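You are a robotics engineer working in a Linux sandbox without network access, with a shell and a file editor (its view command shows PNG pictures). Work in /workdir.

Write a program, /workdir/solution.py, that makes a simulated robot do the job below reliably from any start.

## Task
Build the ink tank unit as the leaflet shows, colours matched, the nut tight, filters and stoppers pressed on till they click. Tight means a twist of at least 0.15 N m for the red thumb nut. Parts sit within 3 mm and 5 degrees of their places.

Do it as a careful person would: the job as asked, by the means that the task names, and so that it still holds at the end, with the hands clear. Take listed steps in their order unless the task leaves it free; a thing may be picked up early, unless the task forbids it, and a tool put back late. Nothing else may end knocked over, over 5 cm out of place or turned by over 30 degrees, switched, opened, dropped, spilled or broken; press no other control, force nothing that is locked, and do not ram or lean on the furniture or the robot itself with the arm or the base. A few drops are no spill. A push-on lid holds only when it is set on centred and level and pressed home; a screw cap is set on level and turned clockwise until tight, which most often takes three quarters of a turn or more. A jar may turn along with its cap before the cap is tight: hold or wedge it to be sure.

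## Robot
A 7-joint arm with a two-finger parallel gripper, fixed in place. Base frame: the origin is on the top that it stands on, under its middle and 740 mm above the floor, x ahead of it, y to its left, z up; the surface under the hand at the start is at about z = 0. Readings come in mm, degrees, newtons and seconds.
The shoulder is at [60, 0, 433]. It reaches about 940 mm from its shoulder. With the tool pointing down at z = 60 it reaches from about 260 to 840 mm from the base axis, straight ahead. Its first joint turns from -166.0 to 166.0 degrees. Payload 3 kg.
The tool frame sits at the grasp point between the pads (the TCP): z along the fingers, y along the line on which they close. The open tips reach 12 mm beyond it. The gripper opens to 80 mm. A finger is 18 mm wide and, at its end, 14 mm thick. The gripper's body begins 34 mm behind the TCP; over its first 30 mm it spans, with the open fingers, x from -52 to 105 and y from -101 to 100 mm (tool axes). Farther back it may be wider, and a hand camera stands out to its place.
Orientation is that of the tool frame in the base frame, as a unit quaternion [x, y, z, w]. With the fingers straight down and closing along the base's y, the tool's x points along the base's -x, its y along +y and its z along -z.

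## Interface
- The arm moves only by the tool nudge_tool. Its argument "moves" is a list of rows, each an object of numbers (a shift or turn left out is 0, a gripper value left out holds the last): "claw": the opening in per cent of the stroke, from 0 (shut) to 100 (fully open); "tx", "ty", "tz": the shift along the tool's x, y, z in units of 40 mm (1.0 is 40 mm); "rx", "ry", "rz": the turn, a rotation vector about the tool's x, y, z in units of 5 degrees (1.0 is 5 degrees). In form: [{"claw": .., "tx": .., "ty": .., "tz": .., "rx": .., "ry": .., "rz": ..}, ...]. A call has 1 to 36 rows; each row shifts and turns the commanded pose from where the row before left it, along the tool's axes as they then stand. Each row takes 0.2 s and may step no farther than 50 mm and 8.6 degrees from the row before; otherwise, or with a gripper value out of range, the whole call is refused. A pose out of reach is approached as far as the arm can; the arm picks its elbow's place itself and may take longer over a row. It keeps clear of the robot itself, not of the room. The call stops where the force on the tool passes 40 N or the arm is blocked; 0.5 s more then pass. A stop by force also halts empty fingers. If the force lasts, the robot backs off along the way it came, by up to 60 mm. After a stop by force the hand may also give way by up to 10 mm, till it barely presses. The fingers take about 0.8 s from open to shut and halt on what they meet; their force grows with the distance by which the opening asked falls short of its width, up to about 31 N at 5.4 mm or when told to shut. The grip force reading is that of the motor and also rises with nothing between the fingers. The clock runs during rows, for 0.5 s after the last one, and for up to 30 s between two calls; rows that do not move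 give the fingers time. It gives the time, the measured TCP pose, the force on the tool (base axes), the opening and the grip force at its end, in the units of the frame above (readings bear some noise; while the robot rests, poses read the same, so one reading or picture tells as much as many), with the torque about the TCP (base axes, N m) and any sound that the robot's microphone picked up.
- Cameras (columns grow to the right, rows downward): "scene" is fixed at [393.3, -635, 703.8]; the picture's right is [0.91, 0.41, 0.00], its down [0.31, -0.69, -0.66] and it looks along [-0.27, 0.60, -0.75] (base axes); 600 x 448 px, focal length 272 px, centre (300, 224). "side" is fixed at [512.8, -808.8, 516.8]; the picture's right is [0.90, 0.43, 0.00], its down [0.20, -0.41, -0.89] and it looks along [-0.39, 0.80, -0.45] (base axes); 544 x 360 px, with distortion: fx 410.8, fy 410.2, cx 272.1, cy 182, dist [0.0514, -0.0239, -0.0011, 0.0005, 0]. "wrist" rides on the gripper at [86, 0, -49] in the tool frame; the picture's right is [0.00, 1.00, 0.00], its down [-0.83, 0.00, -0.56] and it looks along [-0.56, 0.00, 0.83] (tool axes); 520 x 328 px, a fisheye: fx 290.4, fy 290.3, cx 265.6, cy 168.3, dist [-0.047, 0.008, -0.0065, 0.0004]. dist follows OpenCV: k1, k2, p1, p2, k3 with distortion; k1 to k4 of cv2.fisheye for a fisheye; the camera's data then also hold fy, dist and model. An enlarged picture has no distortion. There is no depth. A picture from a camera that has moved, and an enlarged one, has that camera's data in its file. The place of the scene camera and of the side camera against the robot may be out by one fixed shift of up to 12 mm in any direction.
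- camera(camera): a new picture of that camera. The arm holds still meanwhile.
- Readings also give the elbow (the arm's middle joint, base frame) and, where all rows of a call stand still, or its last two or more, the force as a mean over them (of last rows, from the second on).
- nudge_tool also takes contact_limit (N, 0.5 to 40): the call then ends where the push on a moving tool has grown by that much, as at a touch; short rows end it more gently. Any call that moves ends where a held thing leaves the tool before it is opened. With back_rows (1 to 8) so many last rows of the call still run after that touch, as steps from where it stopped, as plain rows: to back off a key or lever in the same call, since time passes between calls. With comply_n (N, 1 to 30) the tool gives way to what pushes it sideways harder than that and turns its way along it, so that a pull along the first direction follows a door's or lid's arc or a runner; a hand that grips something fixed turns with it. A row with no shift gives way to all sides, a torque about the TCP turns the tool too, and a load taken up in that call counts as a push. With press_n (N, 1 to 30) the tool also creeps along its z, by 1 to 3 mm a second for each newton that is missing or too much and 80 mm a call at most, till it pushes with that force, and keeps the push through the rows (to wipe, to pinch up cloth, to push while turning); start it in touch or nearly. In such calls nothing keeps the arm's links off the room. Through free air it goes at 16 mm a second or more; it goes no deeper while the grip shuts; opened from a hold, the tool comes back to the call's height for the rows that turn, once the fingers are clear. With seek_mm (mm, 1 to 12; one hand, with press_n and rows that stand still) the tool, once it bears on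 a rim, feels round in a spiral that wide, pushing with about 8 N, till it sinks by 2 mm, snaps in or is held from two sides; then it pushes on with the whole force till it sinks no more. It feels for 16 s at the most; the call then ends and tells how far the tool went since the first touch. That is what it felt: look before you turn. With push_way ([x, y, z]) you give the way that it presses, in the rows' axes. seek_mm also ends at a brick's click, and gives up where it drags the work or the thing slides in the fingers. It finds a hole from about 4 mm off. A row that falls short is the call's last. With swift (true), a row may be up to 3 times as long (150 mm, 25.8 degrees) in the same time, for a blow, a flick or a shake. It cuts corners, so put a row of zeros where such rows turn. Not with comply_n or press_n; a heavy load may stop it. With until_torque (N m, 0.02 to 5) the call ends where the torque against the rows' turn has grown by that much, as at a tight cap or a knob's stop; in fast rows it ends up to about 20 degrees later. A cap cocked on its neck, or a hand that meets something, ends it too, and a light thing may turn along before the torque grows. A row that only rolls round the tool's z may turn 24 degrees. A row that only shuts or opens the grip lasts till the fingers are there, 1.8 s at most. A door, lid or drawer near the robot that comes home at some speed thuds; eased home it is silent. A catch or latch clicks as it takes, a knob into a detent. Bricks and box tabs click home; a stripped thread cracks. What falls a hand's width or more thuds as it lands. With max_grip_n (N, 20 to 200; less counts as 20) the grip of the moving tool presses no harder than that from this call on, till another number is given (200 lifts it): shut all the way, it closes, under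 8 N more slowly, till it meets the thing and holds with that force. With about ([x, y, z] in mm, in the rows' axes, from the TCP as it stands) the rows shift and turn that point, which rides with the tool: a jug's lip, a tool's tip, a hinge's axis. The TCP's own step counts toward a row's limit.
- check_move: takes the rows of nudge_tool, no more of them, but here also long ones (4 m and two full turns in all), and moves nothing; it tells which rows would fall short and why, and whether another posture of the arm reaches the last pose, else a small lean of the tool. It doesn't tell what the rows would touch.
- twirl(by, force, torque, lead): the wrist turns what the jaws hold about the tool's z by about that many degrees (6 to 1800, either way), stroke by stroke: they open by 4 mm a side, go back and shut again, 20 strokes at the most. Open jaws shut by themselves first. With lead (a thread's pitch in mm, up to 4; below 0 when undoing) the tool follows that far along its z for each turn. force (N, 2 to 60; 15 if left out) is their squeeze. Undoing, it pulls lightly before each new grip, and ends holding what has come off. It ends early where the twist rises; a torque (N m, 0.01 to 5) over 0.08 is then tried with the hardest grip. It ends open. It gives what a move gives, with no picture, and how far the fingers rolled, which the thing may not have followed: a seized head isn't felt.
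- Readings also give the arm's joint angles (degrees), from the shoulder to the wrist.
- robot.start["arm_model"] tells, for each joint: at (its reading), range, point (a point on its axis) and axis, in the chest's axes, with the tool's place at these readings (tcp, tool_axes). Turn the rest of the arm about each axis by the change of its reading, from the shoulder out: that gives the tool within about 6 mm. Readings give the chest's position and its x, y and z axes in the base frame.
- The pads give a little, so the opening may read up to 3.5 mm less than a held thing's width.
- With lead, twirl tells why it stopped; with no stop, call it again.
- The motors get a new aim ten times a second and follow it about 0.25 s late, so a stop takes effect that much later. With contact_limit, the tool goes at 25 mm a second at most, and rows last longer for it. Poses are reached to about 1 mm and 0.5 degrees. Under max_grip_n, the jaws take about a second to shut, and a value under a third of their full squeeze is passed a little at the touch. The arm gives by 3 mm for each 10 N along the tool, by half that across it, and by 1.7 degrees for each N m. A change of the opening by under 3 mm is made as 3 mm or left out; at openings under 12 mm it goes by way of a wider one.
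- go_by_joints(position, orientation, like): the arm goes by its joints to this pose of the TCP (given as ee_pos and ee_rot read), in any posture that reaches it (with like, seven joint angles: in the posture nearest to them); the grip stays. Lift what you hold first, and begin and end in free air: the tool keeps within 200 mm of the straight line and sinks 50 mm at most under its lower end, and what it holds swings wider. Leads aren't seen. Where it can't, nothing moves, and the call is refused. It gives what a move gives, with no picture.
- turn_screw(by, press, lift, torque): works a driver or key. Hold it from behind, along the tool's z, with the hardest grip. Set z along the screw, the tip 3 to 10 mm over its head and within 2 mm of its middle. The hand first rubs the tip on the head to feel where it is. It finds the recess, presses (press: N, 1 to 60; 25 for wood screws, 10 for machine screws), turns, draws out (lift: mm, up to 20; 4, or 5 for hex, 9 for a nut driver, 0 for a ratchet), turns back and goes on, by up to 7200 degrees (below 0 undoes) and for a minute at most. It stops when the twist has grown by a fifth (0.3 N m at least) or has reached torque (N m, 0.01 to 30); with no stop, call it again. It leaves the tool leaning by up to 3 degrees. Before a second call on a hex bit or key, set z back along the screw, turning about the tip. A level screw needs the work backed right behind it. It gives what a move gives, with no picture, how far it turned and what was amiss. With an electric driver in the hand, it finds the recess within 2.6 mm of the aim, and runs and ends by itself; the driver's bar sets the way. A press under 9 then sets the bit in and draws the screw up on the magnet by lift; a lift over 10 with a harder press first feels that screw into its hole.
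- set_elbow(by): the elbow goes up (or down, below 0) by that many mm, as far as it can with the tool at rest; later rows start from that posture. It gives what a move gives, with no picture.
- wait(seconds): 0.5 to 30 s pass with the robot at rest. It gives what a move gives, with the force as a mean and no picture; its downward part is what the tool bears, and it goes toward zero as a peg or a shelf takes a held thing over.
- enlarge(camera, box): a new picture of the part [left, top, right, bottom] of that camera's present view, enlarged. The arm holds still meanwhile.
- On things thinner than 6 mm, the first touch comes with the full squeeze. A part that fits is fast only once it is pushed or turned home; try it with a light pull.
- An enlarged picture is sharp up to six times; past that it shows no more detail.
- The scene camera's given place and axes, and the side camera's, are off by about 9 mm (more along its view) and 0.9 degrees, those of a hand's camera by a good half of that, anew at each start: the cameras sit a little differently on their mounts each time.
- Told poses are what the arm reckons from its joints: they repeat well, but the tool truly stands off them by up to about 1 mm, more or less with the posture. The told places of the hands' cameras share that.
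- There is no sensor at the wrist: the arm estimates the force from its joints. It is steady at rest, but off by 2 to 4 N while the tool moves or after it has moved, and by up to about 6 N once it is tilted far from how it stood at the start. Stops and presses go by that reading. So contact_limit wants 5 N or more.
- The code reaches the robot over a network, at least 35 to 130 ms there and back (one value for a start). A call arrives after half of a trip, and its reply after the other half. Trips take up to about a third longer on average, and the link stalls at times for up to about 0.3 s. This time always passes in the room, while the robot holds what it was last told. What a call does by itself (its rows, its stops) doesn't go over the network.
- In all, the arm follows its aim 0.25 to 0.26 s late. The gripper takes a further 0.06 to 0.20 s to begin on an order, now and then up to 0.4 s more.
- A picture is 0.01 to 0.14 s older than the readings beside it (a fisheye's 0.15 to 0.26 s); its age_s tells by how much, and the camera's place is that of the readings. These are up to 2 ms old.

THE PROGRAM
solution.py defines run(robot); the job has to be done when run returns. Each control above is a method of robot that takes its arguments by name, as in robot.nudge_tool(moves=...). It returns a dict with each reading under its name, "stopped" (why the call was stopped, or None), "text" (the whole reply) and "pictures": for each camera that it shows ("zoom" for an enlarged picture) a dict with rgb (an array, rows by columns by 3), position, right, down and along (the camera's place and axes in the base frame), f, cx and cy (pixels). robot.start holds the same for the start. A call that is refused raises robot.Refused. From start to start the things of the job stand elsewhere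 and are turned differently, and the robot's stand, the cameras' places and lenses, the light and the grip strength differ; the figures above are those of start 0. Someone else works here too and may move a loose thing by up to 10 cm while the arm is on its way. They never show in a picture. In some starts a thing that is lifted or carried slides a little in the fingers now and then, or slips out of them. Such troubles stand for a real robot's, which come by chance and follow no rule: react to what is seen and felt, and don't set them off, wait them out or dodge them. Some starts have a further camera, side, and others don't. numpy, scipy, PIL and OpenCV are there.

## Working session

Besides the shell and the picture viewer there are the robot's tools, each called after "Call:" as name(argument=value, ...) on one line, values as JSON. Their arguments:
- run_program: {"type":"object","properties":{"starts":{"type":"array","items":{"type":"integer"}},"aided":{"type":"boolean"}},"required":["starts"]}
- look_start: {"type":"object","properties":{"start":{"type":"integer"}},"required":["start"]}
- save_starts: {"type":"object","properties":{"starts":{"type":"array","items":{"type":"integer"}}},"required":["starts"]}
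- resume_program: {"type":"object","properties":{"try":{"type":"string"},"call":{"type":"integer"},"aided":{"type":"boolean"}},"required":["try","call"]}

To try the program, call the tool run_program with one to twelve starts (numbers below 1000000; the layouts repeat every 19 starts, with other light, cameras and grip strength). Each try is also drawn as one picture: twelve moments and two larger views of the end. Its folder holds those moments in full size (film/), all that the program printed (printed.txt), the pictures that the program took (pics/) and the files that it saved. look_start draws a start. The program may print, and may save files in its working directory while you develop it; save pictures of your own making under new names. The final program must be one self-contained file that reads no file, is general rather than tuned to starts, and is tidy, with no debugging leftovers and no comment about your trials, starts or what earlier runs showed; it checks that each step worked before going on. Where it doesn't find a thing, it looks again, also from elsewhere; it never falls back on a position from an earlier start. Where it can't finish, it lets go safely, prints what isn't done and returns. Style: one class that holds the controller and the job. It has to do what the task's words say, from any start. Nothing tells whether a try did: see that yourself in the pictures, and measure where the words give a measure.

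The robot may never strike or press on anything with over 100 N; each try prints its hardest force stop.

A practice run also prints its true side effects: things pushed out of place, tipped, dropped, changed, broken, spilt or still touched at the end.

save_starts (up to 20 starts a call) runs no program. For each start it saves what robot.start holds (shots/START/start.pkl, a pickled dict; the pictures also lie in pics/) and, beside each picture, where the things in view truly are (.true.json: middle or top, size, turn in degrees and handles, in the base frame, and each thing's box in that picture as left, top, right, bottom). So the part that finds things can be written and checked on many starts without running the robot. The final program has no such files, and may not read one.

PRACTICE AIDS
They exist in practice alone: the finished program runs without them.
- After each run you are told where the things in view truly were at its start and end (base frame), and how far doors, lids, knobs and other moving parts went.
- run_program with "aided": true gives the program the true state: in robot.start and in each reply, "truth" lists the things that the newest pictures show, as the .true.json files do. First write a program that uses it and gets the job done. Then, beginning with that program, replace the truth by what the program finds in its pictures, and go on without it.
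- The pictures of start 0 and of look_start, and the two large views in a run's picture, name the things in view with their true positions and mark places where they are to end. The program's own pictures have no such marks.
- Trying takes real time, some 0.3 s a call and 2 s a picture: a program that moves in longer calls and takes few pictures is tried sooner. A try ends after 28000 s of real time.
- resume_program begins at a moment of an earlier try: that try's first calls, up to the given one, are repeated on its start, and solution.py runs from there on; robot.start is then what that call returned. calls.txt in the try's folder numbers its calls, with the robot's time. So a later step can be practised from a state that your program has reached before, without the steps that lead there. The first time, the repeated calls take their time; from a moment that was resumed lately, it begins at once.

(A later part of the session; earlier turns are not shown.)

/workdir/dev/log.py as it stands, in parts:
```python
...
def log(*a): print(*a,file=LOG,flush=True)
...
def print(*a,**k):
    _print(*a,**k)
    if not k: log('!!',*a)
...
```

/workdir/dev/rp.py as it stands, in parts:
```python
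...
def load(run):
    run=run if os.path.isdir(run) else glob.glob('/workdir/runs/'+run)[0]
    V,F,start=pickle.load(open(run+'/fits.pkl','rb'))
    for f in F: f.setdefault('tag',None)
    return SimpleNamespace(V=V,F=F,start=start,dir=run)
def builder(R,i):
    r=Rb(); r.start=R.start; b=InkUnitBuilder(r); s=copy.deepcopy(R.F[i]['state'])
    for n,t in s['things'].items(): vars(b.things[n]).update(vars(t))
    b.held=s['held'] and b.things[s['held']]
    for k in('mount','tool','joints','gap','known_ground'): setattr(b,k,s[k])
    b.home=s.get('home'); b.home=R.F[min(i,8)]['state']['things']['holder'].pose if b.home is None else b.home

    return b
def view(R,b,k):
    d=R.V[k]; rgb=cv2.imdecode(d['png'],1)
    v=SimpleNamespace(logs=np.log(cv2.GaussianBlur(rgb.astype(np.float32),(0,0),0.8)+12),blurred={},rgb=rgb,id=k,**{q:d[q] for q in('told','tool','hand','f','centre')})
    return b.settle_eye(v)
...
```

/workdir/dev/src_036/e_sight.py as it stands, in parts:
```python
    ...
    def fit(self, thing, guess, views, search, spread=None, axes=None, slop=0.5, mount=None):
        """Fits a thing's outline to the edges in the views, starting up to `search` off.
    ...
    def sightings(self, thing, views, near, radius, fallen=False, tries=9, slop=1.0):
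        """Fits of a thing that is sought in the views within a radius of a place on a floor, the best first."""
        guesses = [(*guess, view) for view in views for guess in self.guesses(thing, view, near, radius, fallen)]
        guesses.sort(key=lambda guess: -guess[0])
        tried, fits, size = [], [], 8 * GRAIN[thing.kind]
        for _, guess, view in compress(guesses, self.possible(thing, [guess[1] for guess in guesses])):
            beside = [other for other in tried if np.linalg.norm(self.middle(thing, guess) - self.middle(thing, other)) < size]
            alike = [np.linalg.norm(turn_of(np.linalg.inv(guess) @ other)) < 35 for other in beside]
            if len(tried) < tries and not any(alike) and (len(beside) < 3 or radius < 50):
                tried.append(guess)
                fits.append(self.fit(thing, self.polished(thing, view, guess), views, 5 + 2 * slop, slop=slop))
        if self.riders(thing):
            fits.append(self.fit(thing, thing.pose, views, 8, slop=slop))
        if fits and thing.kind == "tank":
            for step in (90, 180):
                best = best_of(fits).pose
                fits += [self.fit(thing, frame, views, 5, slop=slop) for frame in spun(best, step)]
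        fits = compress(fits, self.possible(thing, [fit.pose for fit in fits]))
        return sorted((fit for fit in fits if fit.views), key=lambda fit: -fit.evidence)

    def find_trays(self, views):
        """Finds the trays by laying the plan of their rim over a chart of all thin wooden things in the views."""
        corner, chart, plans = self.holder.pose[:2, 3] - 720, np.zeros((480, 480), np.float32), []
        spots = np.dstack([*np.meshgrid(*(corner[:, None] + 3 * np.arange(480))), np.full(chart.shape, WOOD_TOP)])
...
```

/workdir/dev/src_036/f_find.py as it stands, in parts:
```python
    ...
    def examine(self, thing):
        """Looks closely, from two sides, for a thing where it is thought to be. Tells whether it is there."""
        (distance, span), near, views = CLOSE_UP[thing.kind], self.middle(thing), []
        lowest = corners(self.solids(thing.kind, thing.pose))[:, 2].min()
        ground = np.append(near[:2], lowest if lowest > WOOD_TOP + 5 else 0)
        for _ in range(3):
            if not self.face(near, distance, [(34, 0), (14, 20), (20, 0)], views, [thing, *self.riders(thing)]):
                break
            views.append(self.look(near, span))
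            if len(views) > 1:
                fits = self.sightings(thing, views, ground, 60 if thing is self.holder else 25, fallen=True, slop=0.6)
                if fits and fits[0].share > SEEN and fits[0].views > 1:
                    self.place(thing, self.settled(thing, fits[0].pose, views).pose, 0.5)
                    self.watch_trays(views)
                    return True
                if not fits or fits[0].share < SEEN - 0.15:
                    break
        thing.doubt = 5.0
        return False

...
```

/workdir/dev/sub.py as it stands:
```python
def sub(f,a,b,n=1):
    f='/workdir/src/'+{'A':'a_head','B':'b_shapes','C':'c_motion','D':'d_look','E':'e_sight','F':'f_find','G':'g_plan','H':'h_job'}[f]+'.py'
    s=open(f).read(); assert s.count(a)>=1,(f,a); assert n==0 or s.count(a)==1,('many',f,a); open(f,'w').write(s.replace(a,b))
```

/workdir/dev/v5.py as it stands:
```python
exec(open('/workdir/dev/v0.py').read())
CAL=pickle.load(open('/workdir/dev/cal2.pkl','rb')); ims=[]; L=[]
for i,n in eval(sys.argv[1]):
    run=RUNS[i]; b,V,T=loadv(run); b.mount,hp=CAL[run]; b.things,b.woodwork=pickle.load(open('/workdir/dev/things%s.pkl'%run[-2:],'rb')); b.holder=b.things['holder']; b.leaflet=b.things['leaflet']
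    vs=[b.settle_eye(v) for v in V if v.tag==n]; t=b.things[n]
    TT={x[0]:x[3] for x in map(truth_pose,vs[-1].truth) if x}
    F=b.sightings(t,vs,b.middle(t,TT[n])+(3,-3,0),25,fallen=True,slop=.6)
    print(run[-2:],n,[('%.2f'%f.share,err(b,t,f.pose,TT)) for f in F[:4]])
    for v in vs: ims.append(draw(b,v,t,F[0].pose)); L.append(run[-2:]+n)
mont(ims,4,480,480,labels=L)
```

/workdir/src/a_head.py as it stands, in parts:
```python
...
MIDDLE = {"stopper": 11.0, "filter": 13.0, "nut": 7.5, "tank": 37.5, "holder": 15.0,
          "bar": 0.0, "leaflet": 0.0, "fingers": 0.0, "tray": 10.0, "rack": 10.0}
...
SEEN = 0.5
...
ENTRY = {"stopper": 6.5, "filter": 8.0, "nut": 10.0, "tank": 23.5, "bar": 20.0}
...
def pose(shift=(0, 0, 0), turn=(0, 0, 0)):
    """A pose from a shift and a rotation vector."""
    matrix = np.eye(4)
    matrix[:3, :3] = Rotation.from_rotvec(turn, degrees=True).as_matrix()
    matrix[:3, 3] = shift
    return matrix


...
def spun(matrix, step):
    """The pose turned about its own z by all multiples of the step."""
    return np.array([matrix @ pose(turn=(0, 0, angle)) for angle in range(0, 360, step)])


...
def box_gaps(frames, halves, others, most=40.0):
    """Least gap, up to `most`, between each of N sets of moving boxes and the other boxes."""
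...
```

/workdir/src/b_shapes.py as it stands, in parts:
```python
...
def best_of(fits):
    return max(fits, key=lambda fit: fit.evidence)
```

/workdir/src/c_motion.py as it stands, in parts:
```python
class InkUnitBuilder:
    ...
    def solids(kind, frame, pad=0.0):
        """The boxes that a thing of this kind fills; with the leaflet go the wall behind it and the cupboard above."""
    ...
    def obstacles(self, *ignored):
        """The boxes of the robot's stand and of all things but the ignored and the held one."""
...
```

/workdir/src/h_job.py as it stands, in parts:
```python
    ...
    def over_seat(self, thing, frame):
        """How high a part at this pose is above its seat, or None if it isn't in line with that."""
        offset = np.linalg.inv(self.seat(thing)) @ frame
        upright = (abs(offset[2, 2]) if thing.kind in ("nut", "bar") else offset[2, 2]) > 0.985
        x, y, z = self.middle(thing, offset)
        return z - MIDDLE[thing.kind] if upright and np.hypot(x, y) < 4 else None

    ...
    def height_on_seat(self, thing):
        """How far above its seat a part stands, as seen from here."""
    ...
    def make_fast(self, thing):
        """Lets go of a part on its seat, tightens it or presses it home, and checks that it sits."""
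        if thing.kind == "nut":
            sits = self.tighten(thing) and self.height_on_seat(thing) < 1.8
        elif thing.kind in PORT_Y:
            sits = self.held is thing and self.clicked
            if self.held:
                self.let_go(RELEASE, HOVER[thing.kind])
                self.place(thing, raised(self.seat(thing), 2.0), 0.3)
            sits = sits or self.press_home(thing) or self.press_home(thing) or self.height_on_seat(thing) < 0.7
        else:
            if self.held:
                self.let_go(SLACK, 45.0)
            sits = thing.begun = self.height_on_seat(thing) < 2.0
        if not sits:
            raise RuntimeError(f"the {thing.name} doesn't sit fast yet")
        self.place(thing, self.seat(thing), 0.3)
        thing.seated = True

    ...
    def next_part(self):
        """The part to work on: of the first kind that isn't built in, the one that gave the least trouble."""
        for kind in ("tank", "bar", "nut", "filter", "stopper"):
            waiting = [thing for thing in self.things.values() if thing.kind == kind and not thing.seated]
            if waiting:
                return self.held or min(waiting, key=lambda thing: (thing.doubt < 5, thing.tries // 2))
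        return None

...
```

View /tmp/a.png

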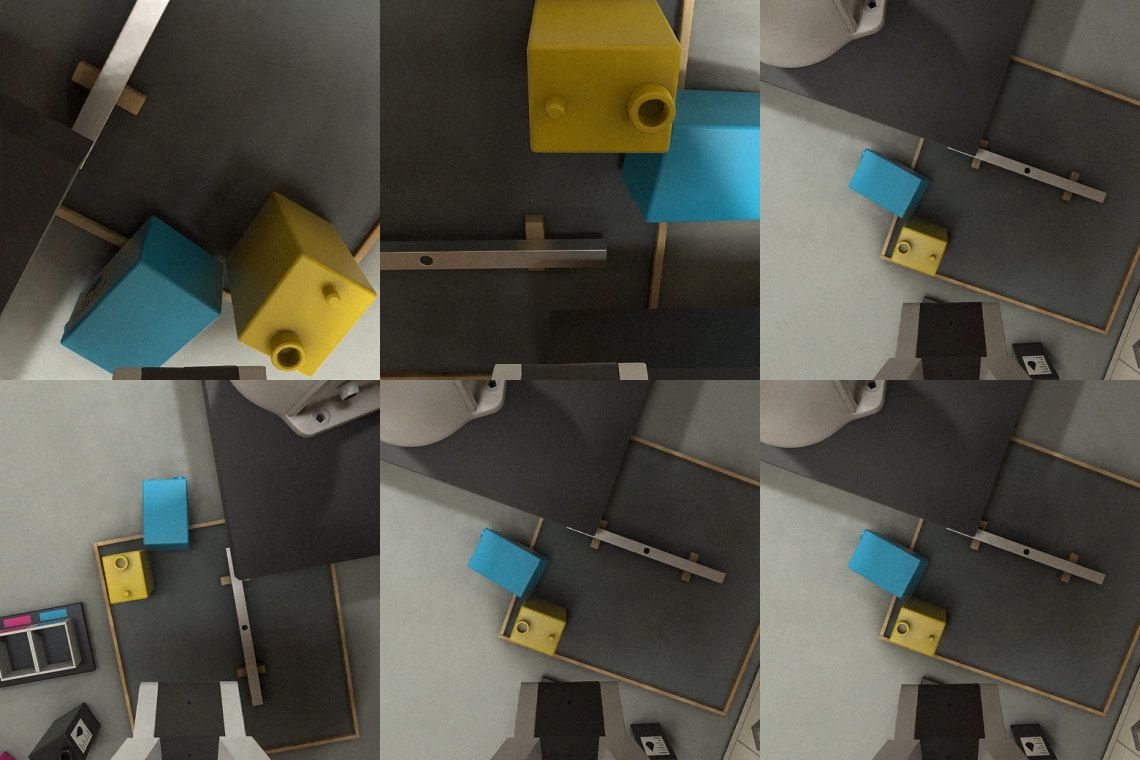

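```bash
cd /workdir && cat > /tmp/e1.py <<'E'
import sys; sys.path.insert(0,'/workdir/dev')
from sub import sub
sub('E','''        """Which poses of a thing keep out of the stand and of the things whose places are sure."""
        if thing.kind in ("holder", "leaflet"):
            return np.ones(len(frames), bool)
        unsure = [other for other in self.things.values() if other.doubt > (1 if other.colour == "black" else 4)]
        middle, half = self.solids(thing.kind, np.eye(4))[-1 if thing.kind == "stopper" else 0]
        return box_gaps(np.reshape(frames, (-1, 1, 4, 4)) @ middle, half[None], self.obstacles(thing, *unsure), 1.0) > -8
''','''        """Which poses of a thing are on its seat, or keep out of the stand and of the things whose places are sure."""
        if thing.kind not in ENTRY:
            return [True] * len(frames)
        unsure = [other for other in self.things.values() if other.doubt > (1 if other.colour == "black" else 4)]
        middle, half = self.solids(thing.kind, np.eye(4))[-1 if thing.kind == "stopper" else 0]
        boxes = self.obstacles(thing, *unsure, *self.trays * (thing.kind == "tank"))
        gaps = box_gaps(np.reshape(frames, (-1, 1, 4, 4)) @ middle, half[None], boxes, 1.0)
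        return [gap > -8 or thing.tries > 0 and self.over_seat(thing, frame) is not None for gap, frame in zip(gaps, frames)]
''')
E
python3 /tmp/e1.py; cat > /tmp/t2.py <<'E'
import sys,time; sys.path.insert(0,'/workdir/dev')
from rp import *
R=load('036_start9')
ims=[]
for i in (40,43,46,49,56,72):
    b=builder(R,i); f=R.F[i]; t=b.things[f['name']]; V=[view(R,b,k) for k in f['views']]
    t0=time.time(); F=b.sightings(t,V,*f['args'],**f['kw'])
    print(i,['%.2f/%.1f'%(x.share,x.evidence) for x in F[:4]],F and b.middle(t,F[0].pose),F and F[0].pose[:3,2].round(2).tolist(),'%.1fs'%(time.time()-t0))
    for x in F[:5]:
        P=x.pose; s=[]
        for n in range(3):
            g=b.fit(t,P,V,5,(20,20,10,10,10,20),slop=1.); P=g.pose; s.append('%.2f'%g.share)
        print('   ',s,b.middle(t,P),P[:3,2].round(2).tolist(),P[2,:2].round(2).tolist())
E
python3 /tmp/t2.py
```

```text
40 ['0.63/1.9', '0.61/1.7', '0.61/1.7', '0.58/1.4'] [213.2 129.1   4. ] [0.18, 0.98, -0.02] 0.7s
    ['0.63', '0.63', '0.63'] [213.4 128.7   2.1] [0.18, 0.98, -0.04] [1.0, 0.03]
    ['0.60', '0.62', '0.62'] [213.5 129.7   2.5] [0.17, 0.98, 0.07] [-1.0, -0.03]
    ['0.63', '0.65', '0.64'] [214.1 127.8  -3.6] [0.18, 0.98, 0.01] [1.0, 0.01]
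    ['0.61', '0.63', '0.63'] [213.5 128.7   1.6] [0.18, 0.98, -0.03] [-1.0, -0.03]
    ['0.64', '0.62', '0.61'] [213.3 128.9   2.8] [0.19, 0.98, -0.04] [-1.0, -0.03]
43 ['0.66/2.1', '0.65/2.0', '0.65/2.0', '0.62/1.8'] [209.  131.8  22.5] [0.16, 0.99, -0.0] 0.8s
    ['0.70', '0.72', '0.72'] [209.9 131.8   8.8] [0.16, 0.99, -0.0] [-1.0, 0.06]
    ['0.71', '0.70', '0.71'] [209.9 131.8   8.8] [0.16, 0.99, -0.0] [-1.0, 0.06]
    ['0.71', '0.70', '0.71'] [209.9 131.8   8.8] [0.16, 0.99, -0.0] [-1.0, 0.06]
    ['0.71', '0.71', '0.70'] [210.  131.8   6.8] [0.16, 0.99, 0.03] [1.0, -0.07]
    ['0.71', '0.71', '0.70'] [210.  131.8   6.8] [0.16, 0.99, 0.03] [1.0, -0.07]
46 ['0.48/1.0', '0.40/0.0', '0.38/-0.2', '0.36/-0.5'] [209.  136.2  26.8] [-0.16, -0.98, -0.12] 4.6s
    ['0.76', '0.75', '0.75'] [208.5 137.1  26.8] [-0.15, -0.96, -0.22] [-0.97, -0.04]
    ['0.75', '0.75', '0.75'] [208.5 137.1  26.8] [-0.15, -0.96, -0.22] [-0.97, -0.04]
    ['0.67', '0.68', '0.68'] [208.5 137.1  26.8] [-0.15, -0.96, -0.22] [0.98, 0.04]
    ['0.68', '0.68', '0.68'] [208.5 137.1  26.9] [-0.15, -0.96, -0.22] [0.98, 0.04]
    ['0.41', '0.42', '0.41'] [210.9 135.7  31.9] [-0.08, -0.99, -0.13] [0.09, 0.99]
49 ['0.58/2.1', '0.54/1.6', '0.50/1.1', '0.49/1.1'] [209.5 135.6  25.2] [-0.14, -0.99, -0.07] 4.2s
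    ['0.82', '0.81', '0.81'] [208.9 136.4  25.5] [-0.15, -0.97, -0.21] [-0.98, -0.04]
    ['0.82', '0.81', '0.81'] [208.9 136.4  25.5] [-0.15, -0.97, -0.21] [-0.98, -0.04]
    ['0.66', '0.66', '0.66'] [208.5 136.5  26.2] [-0.18, -0.97, -0.18] [0.98, 0.11]
    ['0.81', '0.81', '0.81'] [208.9 136.4  25.5] [-0.15, -0.97, -0.21] [-0.98, -0.04]
    ['0.78', '0.77', '0.66'] [208.7 136.3  25.8] [-0.17, -0.97, -0.19] [0.98, 0.07]
56 ['0.60/1.6', '0.59/1.5', '0.57/1.4', '0.57/1.4'] [213.  129.6   6.9] [0.2, 0.98, -0.03] 0.7s
    ['0.64', '0.63', '0.64'] [214.1 128.2  -1.3] [0.18, 0.98, 0.0] [1.0, 0.01]
    ['0.61', '0.61', '0.61'] [213.5 129.8   4.2] [0.19, 0.98, 0.01] [-1.0, -0.04]
    ['0.59', '0.61', '0.60'] [213.4 129.2   4.1] [0.2, 0.98, -0.05] [-1.0, -0.05]
    ['0.65', '0.65', '0.64'] [214.  128.3  -0.9] [0.18, 0.98, 0.0] [1.0, 0.01]
    ['0.57', '0.59', '0.60'] [213.5 129.2   4. ] [0.2, 0.98, -0.05] [-1.0, -0.04]
72 ['0.63/1.9', '0.62/1.8', '0.59/1.5', '0.57/1.3'] [212.8 129.7   5.6] [0.18, 0.98, -0.02] 0.7s
    ['0.64', '0.65', '0.65'] [213.5 128.7   0.1] [0.18, 0.98, -0.02] [1.0, 0.02]
    ['0.63', '0.61', '0.63'] [213.2 129.1   2.2] [0.18, 0.98, -0.04] [-1.0, -0.03]
    ['0.65', '0.65', '0.65'] [213.9 128.2  -3.3] [0.18, 0.98, 0.0] [1.0, 0.0]
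    ['0.62', '0.62', '0.64'] [213.3 129.    1.6] [0.18, 0.98, -0.04] [-1.0, -0.02]
    ['0.64', '0.65', '0.65'] [213.9 128.2  -3.2] [0.18, 0.98, 0.01] [1.0, 0.0]
```

```bash
cd /workdir && grep -n "clamp bar" runs/036_start14/log.txt | head -50 | cut -c1-200; grep -h "examine clamp bar" runs/0[23]*/log.txt | grep sight | cut -c1-130 | head -60
```

```text
30:  sight28 survey clamp bar ['0.78/6.8', '0.67/4.8', '0.46/0.8'] [231.7 172.   14.5] axis [-0.  0.  1.] err [ 1.7 -2.  -4.5] 7.0s
179:== clamp bar call 208 t 344 cpu 83
180:  sight137 examine clamp bar ['0.91/8.2', '0.10/-4.7'] [230.7 173.3  19. ] axis [ 0. -0.  1.] err [ 0.7 -0.7 -0. ] 0.4s
181:  fit138 examine clamp bar share 0.89 ev 8.0 moved [ 0.  -0.1 -0. ] [-0.  0.  0.] err [ 0.7 -0.9 -0. ]
185:  fit142 close_on clamp bar share 0.85 ev 5.6 moved [ 0.3  0.6 -0. ] [ 0. -0.  0.] err [ 1.  -0.2 -0. ]
189:  fit143 check_grip clamp bar share 0.74 ev 3.0 moved [-0.8  0.9 -1.2] [-0.1 -0.1 -0.1] err [-0.7 -0.7 -0.5]
190:  fit144 check_grip clamp bar share 0.75 ev 3.1 moved [-0.8  0.9 -1.2] [-0.1 -0.1 -0.1] err [-0.8 -0.7 -0.5]
191:  fit145 check_grip clamp bar share 0.74 ev 3.0 moved [-0.8  0.9 -1.1] [-0.2 -0.2 -0.1] err [-0.8 -0.7 -0.4]
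192:  fit146 check_grip clamp bar share 0.74 ev 3.0 moved [-0.8  0.9 -1.1] [-0.2 -0.2 -0.1] err [-0.8 -0.6 -0.4]
193:  fit147 check_grip clamp bar share 0.74 ev 3.1 moved [-0.5  0.6 -1.4] [-7.  -7.2 -0. ] err [-0.8 -0.7 -0.6]
194:  fit148 check_grip clamp bar share 0.68 ev 2.5 moved [ 1.5 -1.2  1.1] [ 5.6  5.7 -0. ] err [ 1.8 -3.1  1.8]
195:  fit149 check_grip clamp bar share 0.35 ev -0.5 moved [-0.8  0.6 -0.9] [-3.1 -3.7  1.3] err [-1.5 -0.3  0.1]
196:  fit150 check_grip clamp bar share 0.40 ev 0.0 moved [-0.7  0.6 -1.4] [1.7 2.5 1.5] err [ 0.1 -1.7 -0.7]
197:  fit151 check_grip clamp bar share 0.00 ev -0.0 moved [ 0. -0.  0.] [-0. -0.  0.] err [-1.2 -0.4  1.5]
198:  fit152 check_grip clamp bar share 0.39 ev -0.1 moved [-1.2  1.1 -1.5] [ 8.9 10.6  2. ] err [ 0.1 -1.8 -0.4]
207:  fit157 height_on_seat clamp bar share 0.92 ev 6.2 moved [-0.6 -0.2  1.7] [0.8 0.5 0.1] err [ 0.1 -0.6  0.9]
208:  fit158 height_on_seat clamp bar share 0.92 ev 6.2 moved [-0.6 -0.2  1.7] [0.8 0.5 0.1] err [ 0.1 -0.6  0.9]
209:  fit159 height_on_seat clamp bar share 0.92 ev 6.1 moved [-0.5 -0.3 -0.3] [ 0.3 -0.   0.1] err [ 0.3 -0.7  1.9]
210:  fit160 height_on_seat clamp bar share 0.92 ev 6.1 moved [-0.5 -0.3 -0.3] [ 0.3 -0.   0.1] err [ 0.3 -0.7  1.9]
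211:  fit161 height_on_seat clamp bar share 0.93 ev 6.2 moved [-0.4 -0.3 -3. ] [ 0.2 -0.1  0.1] err [ 0.3 -0.7  2.2]
212:  fit162 height_on_seat clamp bar share 0.93 ev 6.2 moved [-0.4 -0.3 -3. ] [ 0.2 -0.1  0.1] err [ 0.3 -0.7  2.2]
213:  fit163 height_on_seat clamp bar share 0.93 ev 6.2 moved [-0.5 -0.3 -5.9] [ 0.2 -0.1  0.1] err [ 0.3 -0.7  2.3]
214:  fit164 height_on_seat clamp bar share 0.93 ev 6.2 moved [-0.5 -0.3 -5.9] [ 0.2 -0.1  0.1] err [ 0.3 -0.7  2.3]
216:!! Trouble with the clamp bar: the clamp bar doesn't sit fast yet.
218:== clamp bar call 246 t 406 cpu 86
219:  sight165 examine clamp bar ['0.10/-4.7', '0.07/-5.2', '0.06/-5.4'] [454.1 -36.   89.8] axis [-0.  0.  1.] err [19.1 24.  -0.2] 0.5s
220:  sight166 search clamp bar ['0.45/0.5', '0.44/0.3', '0.43/0.3'] [564.8 115.5  16.4] axis [-0. -0.  1.] err [129.8 175.5 -73.6] 2.1s
221:  sight167 search clamp bar ['0.38/-0.2', '0.36/-0.4', '0.28/-1.2'] [ 456.2 -117.3   39.1] axis [-0.  0.  1.] err [ 21.2 -57.3 -50.9] 0.7s
222:  sight168 search clamp bar ['0.78/4.2', '0.43/0.3', '0.43/0.3'] [424.  -57.5 105.1] axis [-0. -0.  1.] err [-11.    2.5  15.1] 0.9s
223:  sight169 examine clamp bar ['0.08/-4.9', '0.04/-5.6'] [408.7 -73.4 103.1] axis [-0.  0.  1.] err [-26.3 -13.4  13.1] 0.4s
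224:  sight170 examine clamp bar ['0.40/0.0'] [590.4  99.7  15.7] axis [ 0. -0.  1.] err [155.4 159.7 -74.3] 0.4s
225:  sight171 examine clamp bar ['0.55/2.1'] [581.7 108.3  14.2] axis [-0.  0.  1.] err [146.7 168.3 -75.8] 0.5s
226:  fit172 examine clamp bar share 0.54 ev 2.0 moved [ 0.3 -0.3 -0. ] [0. 0. 0.] err [147.  168.  -75.8]
230:!! Trouble with the clamp bar: I find no way to take the clamp bar.
232:== clamp bar call 271 t 447 cpu 93
233:  sight176 examine clamp bar ['0.39/-0.1'] [593.1  94.5  16.3] axis [-0.  0.  1.] err [158.1 154.5 -73.7] 0.4s
234:  sight177 examine clamp bar [] 0.5s
235:  sight178 search clamp bar ['0.48/0.8', '0.43/0.3', '0.41/0.1'] [ 585.8 -110.8   16.2] axis [ 0. -0.  1.] err [150.8 -50.8 -73.8] 1.9s
236:  sight179 search clamp bar ['0.46/0.6', '0.40/-0.1', '0.39/-0.1'] [463.3 -38.7  35.1] axis [ 0. -0.  1.] err [ 28.3  21.3 -54.9] 0.7s
237:  sight180 search clamp bar ['0.44/0.5', '0.21/-1.8', '0.13/-2.3'] [475.8 -19.7  87.1] axis [-0. -0.  1.] err [40.8 40.3 -2.9] 0.7s
238:  sight181 examine clamp bar ['0.37/-0.5', '0.18/-3.1', '0.09/-4.5'] [ 569.5 -135.5   15.1] axis [0. 0. 1.] err [134.5 -75.5 -74.9] 0.5s
239:  sight182 examine clamp bar ['0.39/-0.1', '0.32/-1.6', '0.09/-5.5'] [ 569.  -136.3   14.6] axis [0. 0. 1.] err [134.  -76.3 -75.4] 0.7s
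240:  sight183 examine clamp bar ['0.15/-3.2', '0.09/-4.3'] [439.3 -19.9  47.7] axis [ 0. -0.  1.] err [  4.3  40.1 -42.3] 0.5s
241:  sight184 examine clamp bar ['0.36/-0.6', '0.12/-4.3', '0.10/-4.8'] [474.1 -36.1  79. ] axis [-0. -0.  1.] err [ 39.1  23.9 -11. ] 0.6s
242:  sight185 examine clamp bar ['0.21/-3.6', '0.10/-5.8', '0.07/-6.4'] [474.6 -36.5  84.7] axis [ 0. -0.  1.] err [39.6 23.5 -5.3] 0.9s
243:  sight186 search clamp bar ['0.42/0.2', '0.38/-0.2', '0.29/-1.0'] [363.3  68.8  16.3] axis [-0. -0.  1.] err [-71.7 128.8 -73.7] 1.8s
244:  sight187 search clamp bar ['0.45/0.6', '0.39/-0.1', '0.24/-1.6'] [465.6 -37.2  43.4] axis [-0.  0.  1.] err [ 30.6  22.8 -46.6] 0.7s
245:  sight188 search clamp bar ['0.18/-2.3', '0.16/-2.6', '0.14/-2.7'] [476.1 -19.8  98.7] axis [-0. -0.  1.] err [41.1 40.2  8.7] 0.6s
246:  sight189 examine clamp bar ['0.22/-2.7', '0.15/-3.9', '0.08/-4.8'] [377.1  86.4  14.8] axis [0. 0. 1.] err [-57.9 146.4 -75.2] 0.4s
247:  sight190 examine clamp bar ['0.20/-3.3', '0.11/-4.4', '0.10/-4.7'] [ 546.1 -135.5   23.3] axis [-0.  0.  1.] err [111.1 -75.5 -66.7] 0.6s
  sight108 examine clamp bar ['0.96/9.1', '0.97/9.1', '0.11/-4.5'] [286.1 360.2  18.5] axis [-0.  0.  1.] err [ 0.1  0.2 -0.5] 0.4
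  sight121 examine clamp bar ['0.96/9.2', '0.96/9.2', '0.16/-4.0'] [286.1 358.6  18.3] axis [0. 0. 1.] err [ 0.1 -1.4 -0.7] 0.4s
  sight113 examine clamp bar ['0.95/8.7', '0.95/8.6', '0.16/-3.8'] [285.8 459.8  18.1] axis [0. 0. 1.] err [-0.2 -0.2 -0.9] 0.4s
  sight108 examine clamp bar ['0.95/8.6', '0.12/-4.4', '0.08/-4.9'] [739.4 406.   18.3] axis [0. 0. 1.] err [-0.6 -0.  -0.7] 0.4s
  sight127 examine clamp bar ['0.95/8.9', '0.95/8.7', '0.18/-3.5'] [286.1 360.7  18.4] axis [ 0. -0.  1.] err [ 0.1  0.7 -0.6] 0.5
  sight131 examine clamp bar ['0.94/8.6', '0.93/8.4', '0.10/-4.8'] [286.1 358.3  18.5] axis [-0.  0.  1.] err [ 0.1 -1.7 -0.5] 0.5
  sight126 examine clamp bar ['0.93/8.3', '0.93/8.3', '0.13/-4.2'] [285.6 559.   18. ] axis [0. 0. 1.] err [-0.4 -1.  -1. ] 0.6s
  sight137 examine clamp bar ['0.91/8.2', '0.10/-4.7'] [230.7 173.3  19. ] axis [ 0. -0.  1.] err [ 0.7 -0.7 -0. ] 0.4s
  sight165 examine clamp bar ['0.10/-4.7', '0.07/-5.2', '0.06/-5.4'] [454.1 -36.   89.8] axis [-0.  0.  1.] err [19.1 24.  -0.2] 0
  sight169 examine clamp bar ['0.08/-4.9', '0.04/-5.6'] [408.7 -73.4 103.1] axis [-0.  0.  1.] err [-26.3 -13.4  13.1] 0.4s
  sight170 examine clamp bar ['0.40/0.0'] [590.4  99.7  15.7] axis [ 0. -0.  1.] err [155.4 159.7 -74.3] 0.4s
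  sight171 examine clamp bar ['0.55/2.1'] [581.7 108.3  14.2] axis [-0.  0.  1.] err [146.7 168.3 -75.8] 0.5s
  sight176 examine clamp bar ['0.39/-0.1'] [593.1  94.5  16.3] axis [-0.  0.  1.] err [158.1 154.5 -73.7] 0.4s
  sight177 examine clamp bar [] 0.5s
  sight181 examine clamp bar ['0.37/-0.5', '0.18/-3.1', '0.09/-4.5'] [ 569.5 -135.5   15.1] axis [0. 0. 1.] err [134.5 -75.5 -74.9
  sight182 examine clamp bar ['0.39/-0.1', '0.32/-1.6', '0.09/-5.5'] [ 569.  -136.3   14.6] axis [0. 0. 1.] err [134.  -76.3 -75.4
  sight183 examine clamp bar ['0.15/-3.2', '0.09/-4.3'] [439.3 -19.9  47.7] axis [ 0. -0.  1.] err [  4.3  40.1 -42.3] 0.5s
  sight184 examine clamp bar ['0.36/-0.6', '0.12/-4.3', '0.10/-4.8'] [474.1 -36.1  79. ] axis [-0. -0.  1.] err [ 39.1  23.9 -11. 
  sight185 examine clamp bar ['0.21/-3.6', '0.10/-5.8', '0.07/-6.4'] [474.6 -36.5  84.7] axis [ 0. -0.  1.] err [39.6 23.5 -5.3] 0
  sight189 examine clamp bar ['0.22/-2.7', '0.15/-3.9', '0.08/-4.8'] [377.1  86.4  14.8] axis [0. 0. 1.] err [-57.9 146.4 -75.2] 0
  sight190 examine clamp bar ['0.20/-3.3', '0.11/-4.4', '0.10/-4.7'] [ 546.1 -135.5   23.3] axis [-0.  0.  1.] err [111.1 -75.5 -6
  sight194 examine clamp bar ['0.10/-4.8', '0.08/-4.9', '0.08/-4.9'] [460.5  15.1  85. ] axis [0. 0. 1.] err [25.5 75.1 -5. ] 0.5s
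  sight195 examine clamp bar ['0.45/0.7', '0.12/-4.2'] [728.4 -98.6   9.1] axis [ 0. -0.  1.] err [293.4 -38.6 -80.9] 0.5s
  sight196 examine clamp bar ['0.29/-2.2', '0.25/-2.7', '0.11/-5.4'] [730.7 -99.1  14.1] axis [0. 0. 1.] err [295.7 -39.1 -75.9] 0
  sight200 examine clamp bar ['0.28/-1.9', '0.18/-2.8'] [457.  -22.1  50.2] axis [ 0. -0.  1.] err [ 22.   37.9 -39.8] 0.3s
  sight201 examine clamp bar ['0.08/-5.1'] [414.3 -30.6 105.6] axis [0. 0. 1.] err [-20.7  29.4  15.6] 0.4s
  sight202 examine clamp bar ['0.31/-1.5', '0.19/-3.1', '0.09/-4.0'] [432.3   1.   40.2] axis [ 0. -0.  1.] err [ -2.7  61.  -49.8
  sight206 examine clamp bar ['0.43/0.6', '0.08/-5.2', '0.06/-5.4'] [439.6 -77.9 106.6] axis [0. 0. 1.] err [  4.6 -17.9  16.6] 0.
  sight207 examine clamp bar ['0.22/-3.4', '0.07/-6.4', '0.04/-7.0'] [437.4 -81.4 115. ] axis [0. 0. 1.] err [  2.4 -21.4  25. ] 0
  sight208 examine clamp bar ['0.46/1.0'] [470.7 -34.5  44.2] axis [-0.  0.  1.] err [ 35.7  25.5 -45.8] 0.3s
  sight209 examine clamp bar ['0.23/-3.2'] [468.7 -36.5  41.7] axis [0. 0. 1.] err [ 33.7  23.5 -48.3] 0.5s
  sight210 examine clamp bar ['0.43/0.4', '0.03/-5.4'] [ 763.5 -347.5   15.5] axis [ 0. -0.  1.] err [ 328.5 -287.5  -74.5] 0.4s
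  sight211 examine clamp bar ['0.44/0.7', '0.06/-6.4', '0.05/-6.7'] [ 761.  -350.8   16.3] axis [ 0. -0.  1.] err [ 326.  -290.8  
  sight212 examine clamp bar [] 0.3s
  sight216 examine clamp bar ['0.31/-1.5', '0.16/-3.8', '0.04/-5.6'] [ 568.2 -131.6   18.4] axis [ 0. -0.  1.] err [133.2 -71.6 -7
  sight217 examine clamp bar ['0.59/2.2'] [457.4 -44.5  35.6] axis [0. 0. 1.] err [ 22.4  15.5 -54.4] 0.4s
  sight222 examine clamp bar ['0.31/-1.4', '0.08/-4.1'] [463.5 -31.3  40.9] axis [-0. -0.  1.] err [ 28.5  28.7 -49.1] 0.3s
  sight226 examine clamp bar ['0.07/-5.2'] [428.2 -72.6  96.9] axis [0. 0. 1.] err [ -6.8 -12.6   6.9] 0.4s
  sight227 examine clamp bar ['0.42/0.4', '0.38/-0.3'] [ 516.7 -206.4   14.7] axis [0. 0. 1.] err [  81.7 -146.4  -75.3] 0.6s
  sight228 examine clamp bar ['0.33/-1.3', '0.29/-2.1'] [ 517.3 -207.4   16.3] axis [-0.  0.  1.] err [  82.3 -147.4  -73.7] 0.8s
  sight229 examine clamp bar ['0.44/0.6', '0.11/-4.5'] [ 551.2 -152.7   14. ] axis [-0. -0.  1.] err [116.2 -92.7 -76. ] 0.5s
  sight230 examine clamp bar ['0.43/0.6', '0.15/-4.8', '0.07/-6.5'] [ 553.7 -150.5    6.2] axis [0. 0. 1.] err [118.7 -90.5 -83.8]
  sight234 examine clamp bar [] 0.3s
  sight235 examine clamp bar [] 0.3s
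  sight236 examine clamp bar ['0.10/-4.3'] [337.6   5.7  12.1] axis [-0. -0.  1.] err [-97.4  65.7 -77.9] 0.3s
  sight240 examine clamp bar [] 0.3s
  sight241 examine clamp bar ['0.41/0.2', '0.05/-5.0'] [722.1 -95.1  12.5] axis [0. 0. 1.] err [287.1 -35.1 -77.5] 0.4s
  sight242 examine clamp bar ['0.41/0.2', '0.06/-6.2', '-0.00/-7.8'] [ 737.6 -106.1   13.7] axis [0. 0. 1.] err [302.6 -46.1 -76.3
  sight243 examine clamp bar [] 0.3s
  sight247 examine clamp bar ['0.31/-1.4', '0.26/-1.8'] [459.  -26.2  47.2] axis [0. 0. 1.] err [ 24.   33.8 -42.8] 0.3s
  sight248 examine clamp bar ['0.06/-5.4'] [461.2 -64.9 102.2] axis [-0. -0.  1.] err [26.2 -4.9 12.2] 0.3s
  sight249 examine clamp bar ['0.14/-4.2', '0.12/-4.4'] [294.7   5.2  17.6] axis [-0. -0.  1.] err [-140.3   65.2  -72.4] 0.6s
  sight253 examine clamp bar ['0.47/1.1'] [472.1 -35.6  44.3] axis [-0.  0.  1.] err [ 37.1  24.4 -45.7] 0.3s
  sight254 examine clamp bar ['0.15/-4.8'] [473.8 -33.8  44.9] axis [-0.  0.  1.] err [ 38.8  26.2 -45.1] 0.4s
  sight255 examine clamp bar [] 0.4s
  sight256 examine clamp bar ['0.42/0.3'] [ 580.5 -111.7   16. ] axis [-0. -0.  1.] err [145.5 -51.7 -74. ] 0.4s
  sight257 examine clamp bar ['0.40/-0.0', '0.07/-5.8', '0.07/-6.3'] [591.7 -95.9   5.7] axis [0. 0. 1.] err [156.7 -35.9 -84.3] 0
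  sight258 examine clamp bar ['0.31/-1.3', '0.06/-4.5'] [461.5 -29.6  40.9] axis [-0. -0.  1.] err [ 26.5  30.4 -49.1] 0.4s
  sight262 examine clamp bar ['0.11/-4.6', '0.05/-5.7'] [413.4 -69.5 109. ] axis [-0.  0.  1.] err [-21.6  -9.5  19. ] 0.5s
  sight263 examine clamp bar ['0.45/0.7', '0.42/0.3', '0.03/-5.1'] [ 536.3 -180.6   20.4] axis [0. 0. 1.] err [ 101.3 -120.6  -69.
```

```bash
cd /workdir && cat > /tmp/st.py <<'E'
import re,glob,numpy as np,collections
D=collections.defaultdict(list)
for f in glob.glob('/workdir/runs/0[2-9]*/log.txt'):
    if int(f.split('/')[3][:3])<28: continue
    for l in open(f):
        m=re.match(r"  sight\d+ examine (\w+) (\w+) \['([-\d.]+)/([-\d.]+)'.*err \[(.*)\]",l)
        if m:
            e=np.linalg.norm([float(x) for x in m[5].split()]); D[(m[2],m[1]=='black',e<4)].append(float(m[3]))
for k in sorted(D): print(k,len(D[k]),np.sort(D[k])[:8] if k[2] else np.sort(D[k])[-8:])
E
python3 /tmp/st.py
```

```text
('bar', False, np.False_) 64 [0.45 0.46 0.47 0.55 0.59 0.61 0.69 0.81]
('bar', False, np.True_) 7 [0.91 0.93 0.93 0.94 0.95 0.96 0.96]
('filter', False, np.True_) 35 [0.74 0.75 0.76 0.78 0.81 0.81 0.81 0.82]
('filter', True, np.True_) 8 [0.77 0.77 0.78 0.81 0.83 0.84 0.86 0.87]
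('nut', False, np.True_) 6 [0.79 0.81 0.83 0.83 0.84 0.87]
('stopper', False, np.True_) 73 [0.86 0.89 0.9  0.91 0.91 0.91 0.91 0.92]
('stopper', True, np.False_) 1 [0.07]
('stopper', True, np.True_) 15 [0.83 0.84 0.85 0.87 0.87 0.89 0.9  0.91]
('tank', False, np.False_) 10 [0.14 0.18 0.2  0.23 0.25 0.27 0.37 0.42]
('tank', False, np.True_) 78 [0.66 0.66 0.69 0.71 0.72 0.72 0.72 0.72]
('tank', True, np.False_) 8 [0.04 0.05 0.07 0.14 0.25 0.26 0.31 0.4 ]
('tank', True, np.True_) 39 [0.7  0.71 0.75 0.75 0.75 0.76 0.76 0.76]
```

```bash
cd /workdir && grep -E "examine clamp bar \['0\.(6|7|8)" runs/036_start14/log.txt | cut -c1-200; cat > /tmp/e2.py <<'E'
import sys; sys.path.insert(0,'/workdir/dev')
from sub import sub
sub('E','''        if fits and thing.kind == "tank":
            for step in (90, 180):
                best = best_of(fits).pose
                fits += [self.fit(thing, frame, views, 5, slop=slop) for frame in spun(best, step)]
''','''        if fits and thing.kind == "tank":
            for step in (90, 180):
                fits += [self.fit(thing, frame, views, 5, slop=slop) for frame in spun(best_of(fits).pose, step)]
        if fallen and thing.kind in ("tank", "bar") and len(views) > 1:
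            for fit in sorted(fits, key=lambda fit: -fit.evidence)[:4]:
                for _ in range(2):
                    fit = self.fit(thing, fit.pose, views, 5, (20, 20, 10, 10, 10, 20), slop=slop)
                fit.evidence -= 1.0
                fits.append(fit)
''')
sub('E','''        """Fits of a thing that is sought in the views within a radius of a place on a floor, the best first."""''',
'''        """Fits of a thing that is sought in the views within a radius of a place on a floor, the best first.

        A thing that may have fallen may also lie on its side or lean on something.
        """''')
sub('F','''if fits and fits[0].share > SEEN and fits[0].views > 1:''','''if fits and fits[0].share > SEEN + 0.2 * (thing.kind == "bar") and fits[0].views > 1:''')
sub('H','''sits = thing.begun = self.height_on_seat(thing) < 2.0''','''sits = thing.begun = self.height_on_seat(thing) < (4.0 if thing.kind == "bar" else 2.0)''')
sub('H','''key=lambda thing: (thing.doubt < 5, thing.tries // 2))''','''key=lambda thing: (thing.doubt < 5 or thing.tries > 4, thing.tries // 2))''')
sub('H','''"""The part to work on: of the first kind that isn't built in, the one that gave the least trouble."""''','''"""The part to work on: of the first kind that isn't built in, one just lost, else the least troublesome."""''')
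E
python3 /tmp/e2.py; cat > /tmp/t3.py <<'E'
import sys,time; sys.path.insert(0,'/workdir/dev')
from rp import *
for run,ids in (('036_start9',(30,46,49)),('036_start14',[137,165,169]+[int(a) for a in sys.argv[1:]])):
  R=load(run)
  for i in ids:
    b=builder(R,i); f=R.F[i]; t=b.things[f['name']]; V=[view(R,b,k) for k in f['views']]
    t0=time.time(); F=b.sightings(t,V,*f['args'],**f['kw'])
    print(i,['%.2f/%.1f'%(x.share,x.evidence) for x in F[:4]],F and b.middle(t,F[0].pose),F and F[0].pose[:3,2].round(2).tolist(),'%.1fs'%(time.time()-t0))
E
python3 /tmp/t3.py $(grep -E "examine clamp bar \['0\.(6|7|8)" runs/036_start14/log.txt | sed 's/ *sight\([0-9]*\).*/\1/')
```

```text
  sight282 examine clamp bar ['0.69/2.6', '0.11/-4.0'] [458.9 -40.6  24.7] axis [-0.  0.  1.] err [ 23.9  19.4 -65.3] 0.4s
  sight315 examine clamp bar ['0.61/3.3', '0.10/-4.7', '0.06/-5.3'] [439.5 -79.6 108.5] axis [0. 0. 1.] err [  4.5 -19.6  18.5] 0.6s
  sight321 examine clamp bar ['0.81/6.1', '0.43/0.5', '0.08/-5.1'] [433.5 -61.2  95.7] axis [-0. -0.  1.] err [-1.5 -1.2  5.7] 0.4s
30 ['0.80/8.3', '0.80/8.3', '0.80/8.2', '0.80/7.3'] [196.4 207.5  42.8] [0.0, 0.0, 1.0] 2.9s
46 ['0.75/3.6', '0.75/3.6', '0.68/2.4', '0.68/2.3'] [208.5 137.1  26.8] [-0.15, -0.96, -0.22] 5.2s
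49 ['0.81/3.6', '0.81/3.6', '0.81/3.6', '0.58/2.1'] [208.9 136.4  25.5] [-0.15, -0.97, -0.21] 5.1s
137 ['0.91/8.2', '0.91/7.3', '0.10/-4.8', '0.13/-5.3'] [230.7 173.3  19. ] [0.01, -0.01, 1.0] 0.7s
165 ['0.85/6.8', '0.88/6.2', '0.41/-0.8', '0.10/-4.7'] [435.4 -62.   92.3] [-0.02, 0.0, 1.0] 1.0s
169 ['0.88/7.4', '0.92/6.9', '0.11/-4.4', '0.05/-5.5'] [434.3 -60.9  95.3] [-0.0, -0.0, 1.0] 0.8s
282 ['0.68/2.5', '0.72/1.8', '0.10/-4.2', '0.15/-4.2'] [458.9 -40.5  25.2] [0.0, -0.0, 1.0] 0.8s
315 ['0.92/6.8', '0.82/6.5', '0.46/1.0', '0.45/-0.2'] [435.5 -61.   90.3] [-0.07, -0.07, 1.0] 1.0s
321 ['0.92/6.6', '0.81/6.1', '0.43/0.5', '0.46/-0.1'] [435.9 -60.9  89.8] [-0.09, -0.09, 0.99] 0.8s
```

```bash
cd /workdir && cat > /tmp/e3.py <<'E'
import sys; sys.path.insert(0,'/workdir/dev')
from sub import sub
sub('E','''            for fit in sorted(fits, key=lambda fit: -fit.evidence)[:4]:
                for _ in range(2):
                    fit = self.fit(thing, fit.pose, views, 5, (20, 20, 10, 10, 10, 20), slop=slop)
''','''            spread = (15, 15, 15, 1 if thing.kind == "bar" else 10, 10, 10)
            for fit in sorted(fits, key=lambda fit: -fit.evidence)[:4]:
                for _ in range(2):
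                    fit = self.fit(thing, fit.pose, views, 5, spread, fit.pose @ pose((0, 0, MIDDLE[thing.kind])), slop)
''')
E
python3 /tmp/e3.py; python3 /tmp/t3.py 315 321; (python3 dev/lay.py 0 1 2 3 4 5 6 7 8 9 > /tmp/l1.txt 2>&1 &  python3 dev/lay.py 10 11 12 13 14 15 16 17 18 > /tmp/l2.txt 2>&1; wait); cat /tmp/l1.txt /tmp/l2.txt; grep -h "left the tool\.\|slipped" runs/0[23]*/log.txt | sort | uniq -c
```

```text
30 ['0.80/8.3', '0.80/8.3', '0.80/8.2', '0.80/7.3'] [196.4 207.5  42.8] [0.0, 0.0, 1.0] 2.8s
46 ['0.75/3.6', '0.75/3.6', '0.68/2.3', '0.68/2.3'] [208.5 137.1  26.8] [-0.15, -0.96, -0.22] 5.3s
49 ['0.81/3.6', '0.81/3.6', '0.81/3.6', '0.58/2.1'] [208.9 136.4  25.5] [-0.15, -0.97, -0.21] 5.1s
137 ['0.91/8.2', '0.91/7.3', '0.10/-4.8', '0.11/-5.6'] [230.7 173.3  19. ] [0.01, -0.01, 1.0] 0.7s
165 ['0.85/6.8', '0.86/6.0', '0.10/-4.7', '0.13/-4.9'] [435.4 -62.   92.3] [-0.02, 0.0, 1.0] 1.0s
169 ['0.88/7.4', '0.91/6.8', '0.27/-2.8', '0.11/-4.4'] [434.3 -60.9  95.3] [-0.0, -0.0, 1.0] 0.8s
315 ['0.91/6.7', '0.82/6.5', '0.46/1.0', '0.45/-0.2'] [435.4 -61.2  90.5] [-0.05, -0.04, 1.0] 1.0s
321 ['0.89/6.2', '0.81/6.1', '0.43/0.5', '0.45/-0.3'] [435.5 -61.2  90.1] [-0.04, -0.04, 1.0] 0.8s
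0 []
1 []
2 []
3 []
4 []
5 ['magenta stopper [173.8 -99. ]: NONE 9.9s / NONE 9.5s']
6 []
7 []
8 []
9 []
10 []
  missing 11 magenta stopper
  missing 11 black stopper
11 []
12 []
13 []
14 []
15 []
16 []
17 []
18 []
      3 !! Trouble with the black stopper: the held thing left the tool.
      2 !! Trouble with the black tank: the held thing left the tool.
      1 !! Trouble with the cyan stopper: the held thing left the tool.
      2 !! Trouble with the cyan tank: the held thing left the tool.
      1 !! Trouble with the magenta filter: the held thing left the tool.
      1 !! Trouble with the magenta tank: stopped in row 4: the held thing left the tool.
      2 !! Trouble with the yellow stopper: the held thing left the tool.
      1 !! Trouble with the yellow tank: stopped in row 4: the held thing left the tool.
```

```bash
cd /workdir && cat /tmp/v5.py; python3 /tmp/v5.py; cat dev/why.py
```

```text
import sys; sys.path.insert(0,'/workdir/dev')
from why import *
exec(open('/workdir/dev/s10.py').read().split('from rp import *')[1].split('def plan')[0])
for run,i,n in (('036_start10',311,'yellow stopper'),('024_start5',260,'magenta stopper')):
  R=load(run); b=withtrays(R,i); t=b.things[n]; P=t.pose
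  for d in (0,-1.5,1.5):
    t.pose=pose((d,0,0))@P; k,r=plan(b,t); print(r)
    if k: print('  z',k.tool[:3,2].round(2).tolist(),'y',k.tool[:3,1].round(2).tolist(),k.tool[:3,3],'w',k.width,k.opening,'brush',k.brush,'ends in hand',carry(k.grip,[(0,0,0),(0,0,6.5),(0,0,19.5)]).round(1).tolist(),k.start[:3,3])
set1(8) 18 9.6s
  z [-0.77, -0.16, -0.62] y [-0.2, 0.98, 0.0] [177.3  14.2  24.3] w 16.0 28.4 brush 0 ends in hand [[-9.4, 0.0, 4.3], [-5.4, 0.0, 9.4], [2.6, 0.0, 19.7]] [208.2  20.4  49. ]
set1(8) 19 9.2s
  z [-0.77, -0.16, -0.62] y [-0.2, 0.98, 0.0] [179.2  16.4  24.3] w 16.0 28.4 brush 0 ends in hand [[-6.9, 0.0, 7.4], [-2.9, 0.0, 12.6], [5.1, 0.0, 22.8]] [210.1  22.6  49. ]
set1(8) 16 9.4s
  z [-0.77, -0.16, -0.62] y [-0.2, 0.98, 0.0] [178.8  14.2  24.3] w 16.0 28.4 brush 0 ends in hand [[-9.4, 0.0, 4.3], [-5.4, 0.0, 9.4], [2.6, 0.0, 19.7]] [209.7  20.4  49. ]
set1(35) 20 11.6s
  z [-0.69, -0.15, -0.71] y [-0.33, 0.94, 0.12] [ 173.7 -104.2   19.3] w 19.5 29.7 brush 4 ends in hand [[-8.9, -9.8, 6.9], [-8.9, -3.3, 6.9], [-8.9, 9.7, 6.9]] [ 173.7 -104.2   59.3]
set1(35) 18 11.7s
  z [-0.69, -0.15, -0.71] y [-0.33, 0.94, 0.12] [ 172.2 -104.2   19.3] w 19.5 29.7 brush 4 ends in hand [[-8.9, -9.8, 6.9], [-8.9, -3.3, 6.9], [-8.9, 9.7, 6.9]] [ 172.2 -104.2   59.3]
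set1(35) 27 11.6s
  z [-0.67, 0.05, -0.74] y [-0.23, 0.94, 0.27] [ 177.9 -102.4   23.2] w 19.5 29.7 brush 4 ends in hand [[-7.7, -13.1, 12.5], [-7.7, -6.6, 12.5], [-7.7, 6.4, 12.5]] [ 177.9 -102.4   63.2]
import sys; sys.path.insert(0,'/workdir/dev')
from mc import *
def why(b,t,level=2,top=6):
    G=b.grasps(t.kind,t.pose,level); boxes=b.obstacles(t); own=b.solids(t.kind,t.pose); print(t.name,b.middle(t),t.pose[:3,2],len(G),'grasps')
    names=['plat','foot','pole']+['base']*4+['col']*4
    for u in b.things.values():
        if u.pose is not None and u is not t: names+=[u.name]*len(b.solids(u.kind,u.pose))
    res=[]
    for op,w in {(g.opening,g.width) for g in G}:
        A=[g for g in G if (g.opening,g.width)==(op,w)]; T=np.array([g.tool for g in A])
        c=np.array([b.clearance(T,b.floors(),op,w,most=8.),b.clearance(T,boxes,op,w,most=8.),b.clearance(raised(T,20),boxes,op,most=8.),b.clearance(raised(T,40),boxes,op,most=8.),b.clearance(T,own,op,most=8.)-1]).T
        res+=list(zip(c.tolist(),A))
    res.sort(key=lambda r:-min(r[0])); ik=b.postures(np.array([r[1].tool for r in res[:1500]]),boxes)[1]
    print(' free',sum(min(r[0])>0 for r in res),'ik ok',sum((min(r[0])>0)&(k<np.inf) for r,k in zip(res,ik)))
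    for (c,g),k in [x for x in zip(res,ik) if x[1]<np.inf][:top]:
        hb=b.hand_boxes(g.opening,g.width); T=raised(g.tool,(0,0,20,40,0)[int(np.argmin(c))])
        m=np.array([[box_gaps((T@h[0])[None,None],h[1][None],[o],25.)[0] for o in boxes] for h in hb]); i,j=np.unravel_index(m.argmin(),m.shape)
        print('  ',np.array(c),'z',g.tool[:3,2].round(2).tolist(),'x',g.tool[:3,0].round(2).tolist(),'at',g.tool[:3,3],'hand',i,names[j],'ik %.1f'%k)
if __name__=='__main__':
    for a in sys.argv[1:]:
        if ':' in a: s,n=a.split(':'); b=world(int(s)); t=b.things[n.replace('_',' ')]; [seat(b,u) for k in('tank','bar','nut','filter') for u in b.things.values() if u.kind==k]
        else: s,b,t=case(int(a))
        why(b,t,top=3)
```

Call:
look_start(start=5)

```text
time: 0.0
ee_pos: [331.3, 335.1, 331.6]
ee_rot: [0.0, 1.0, 0.0, 0.0]
force: [0.0, 0.0, 0.0]
ft_torque: [0.0, 0.0, 0.0]
finger_gap: 80.0
gripper_force: 0.1
joint angles: [49.9, -11.5, 1.1, 147.7, 0.3, 43.8, 50.8]
elbow: [69.9, 15.0, 759.0]
chest position: [0.1, 0.1, 432.8]
chest axes: [[1.0, 0.0, 0.0], [0.0, 1.0, 0.0], [0.0, 0.0, 1.0]]
pictures: runs/038_start5/pics/000_scene.png, runs/038_start5/pics/000_wrist.png, runs/038_start5/pics/000_side.png
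```

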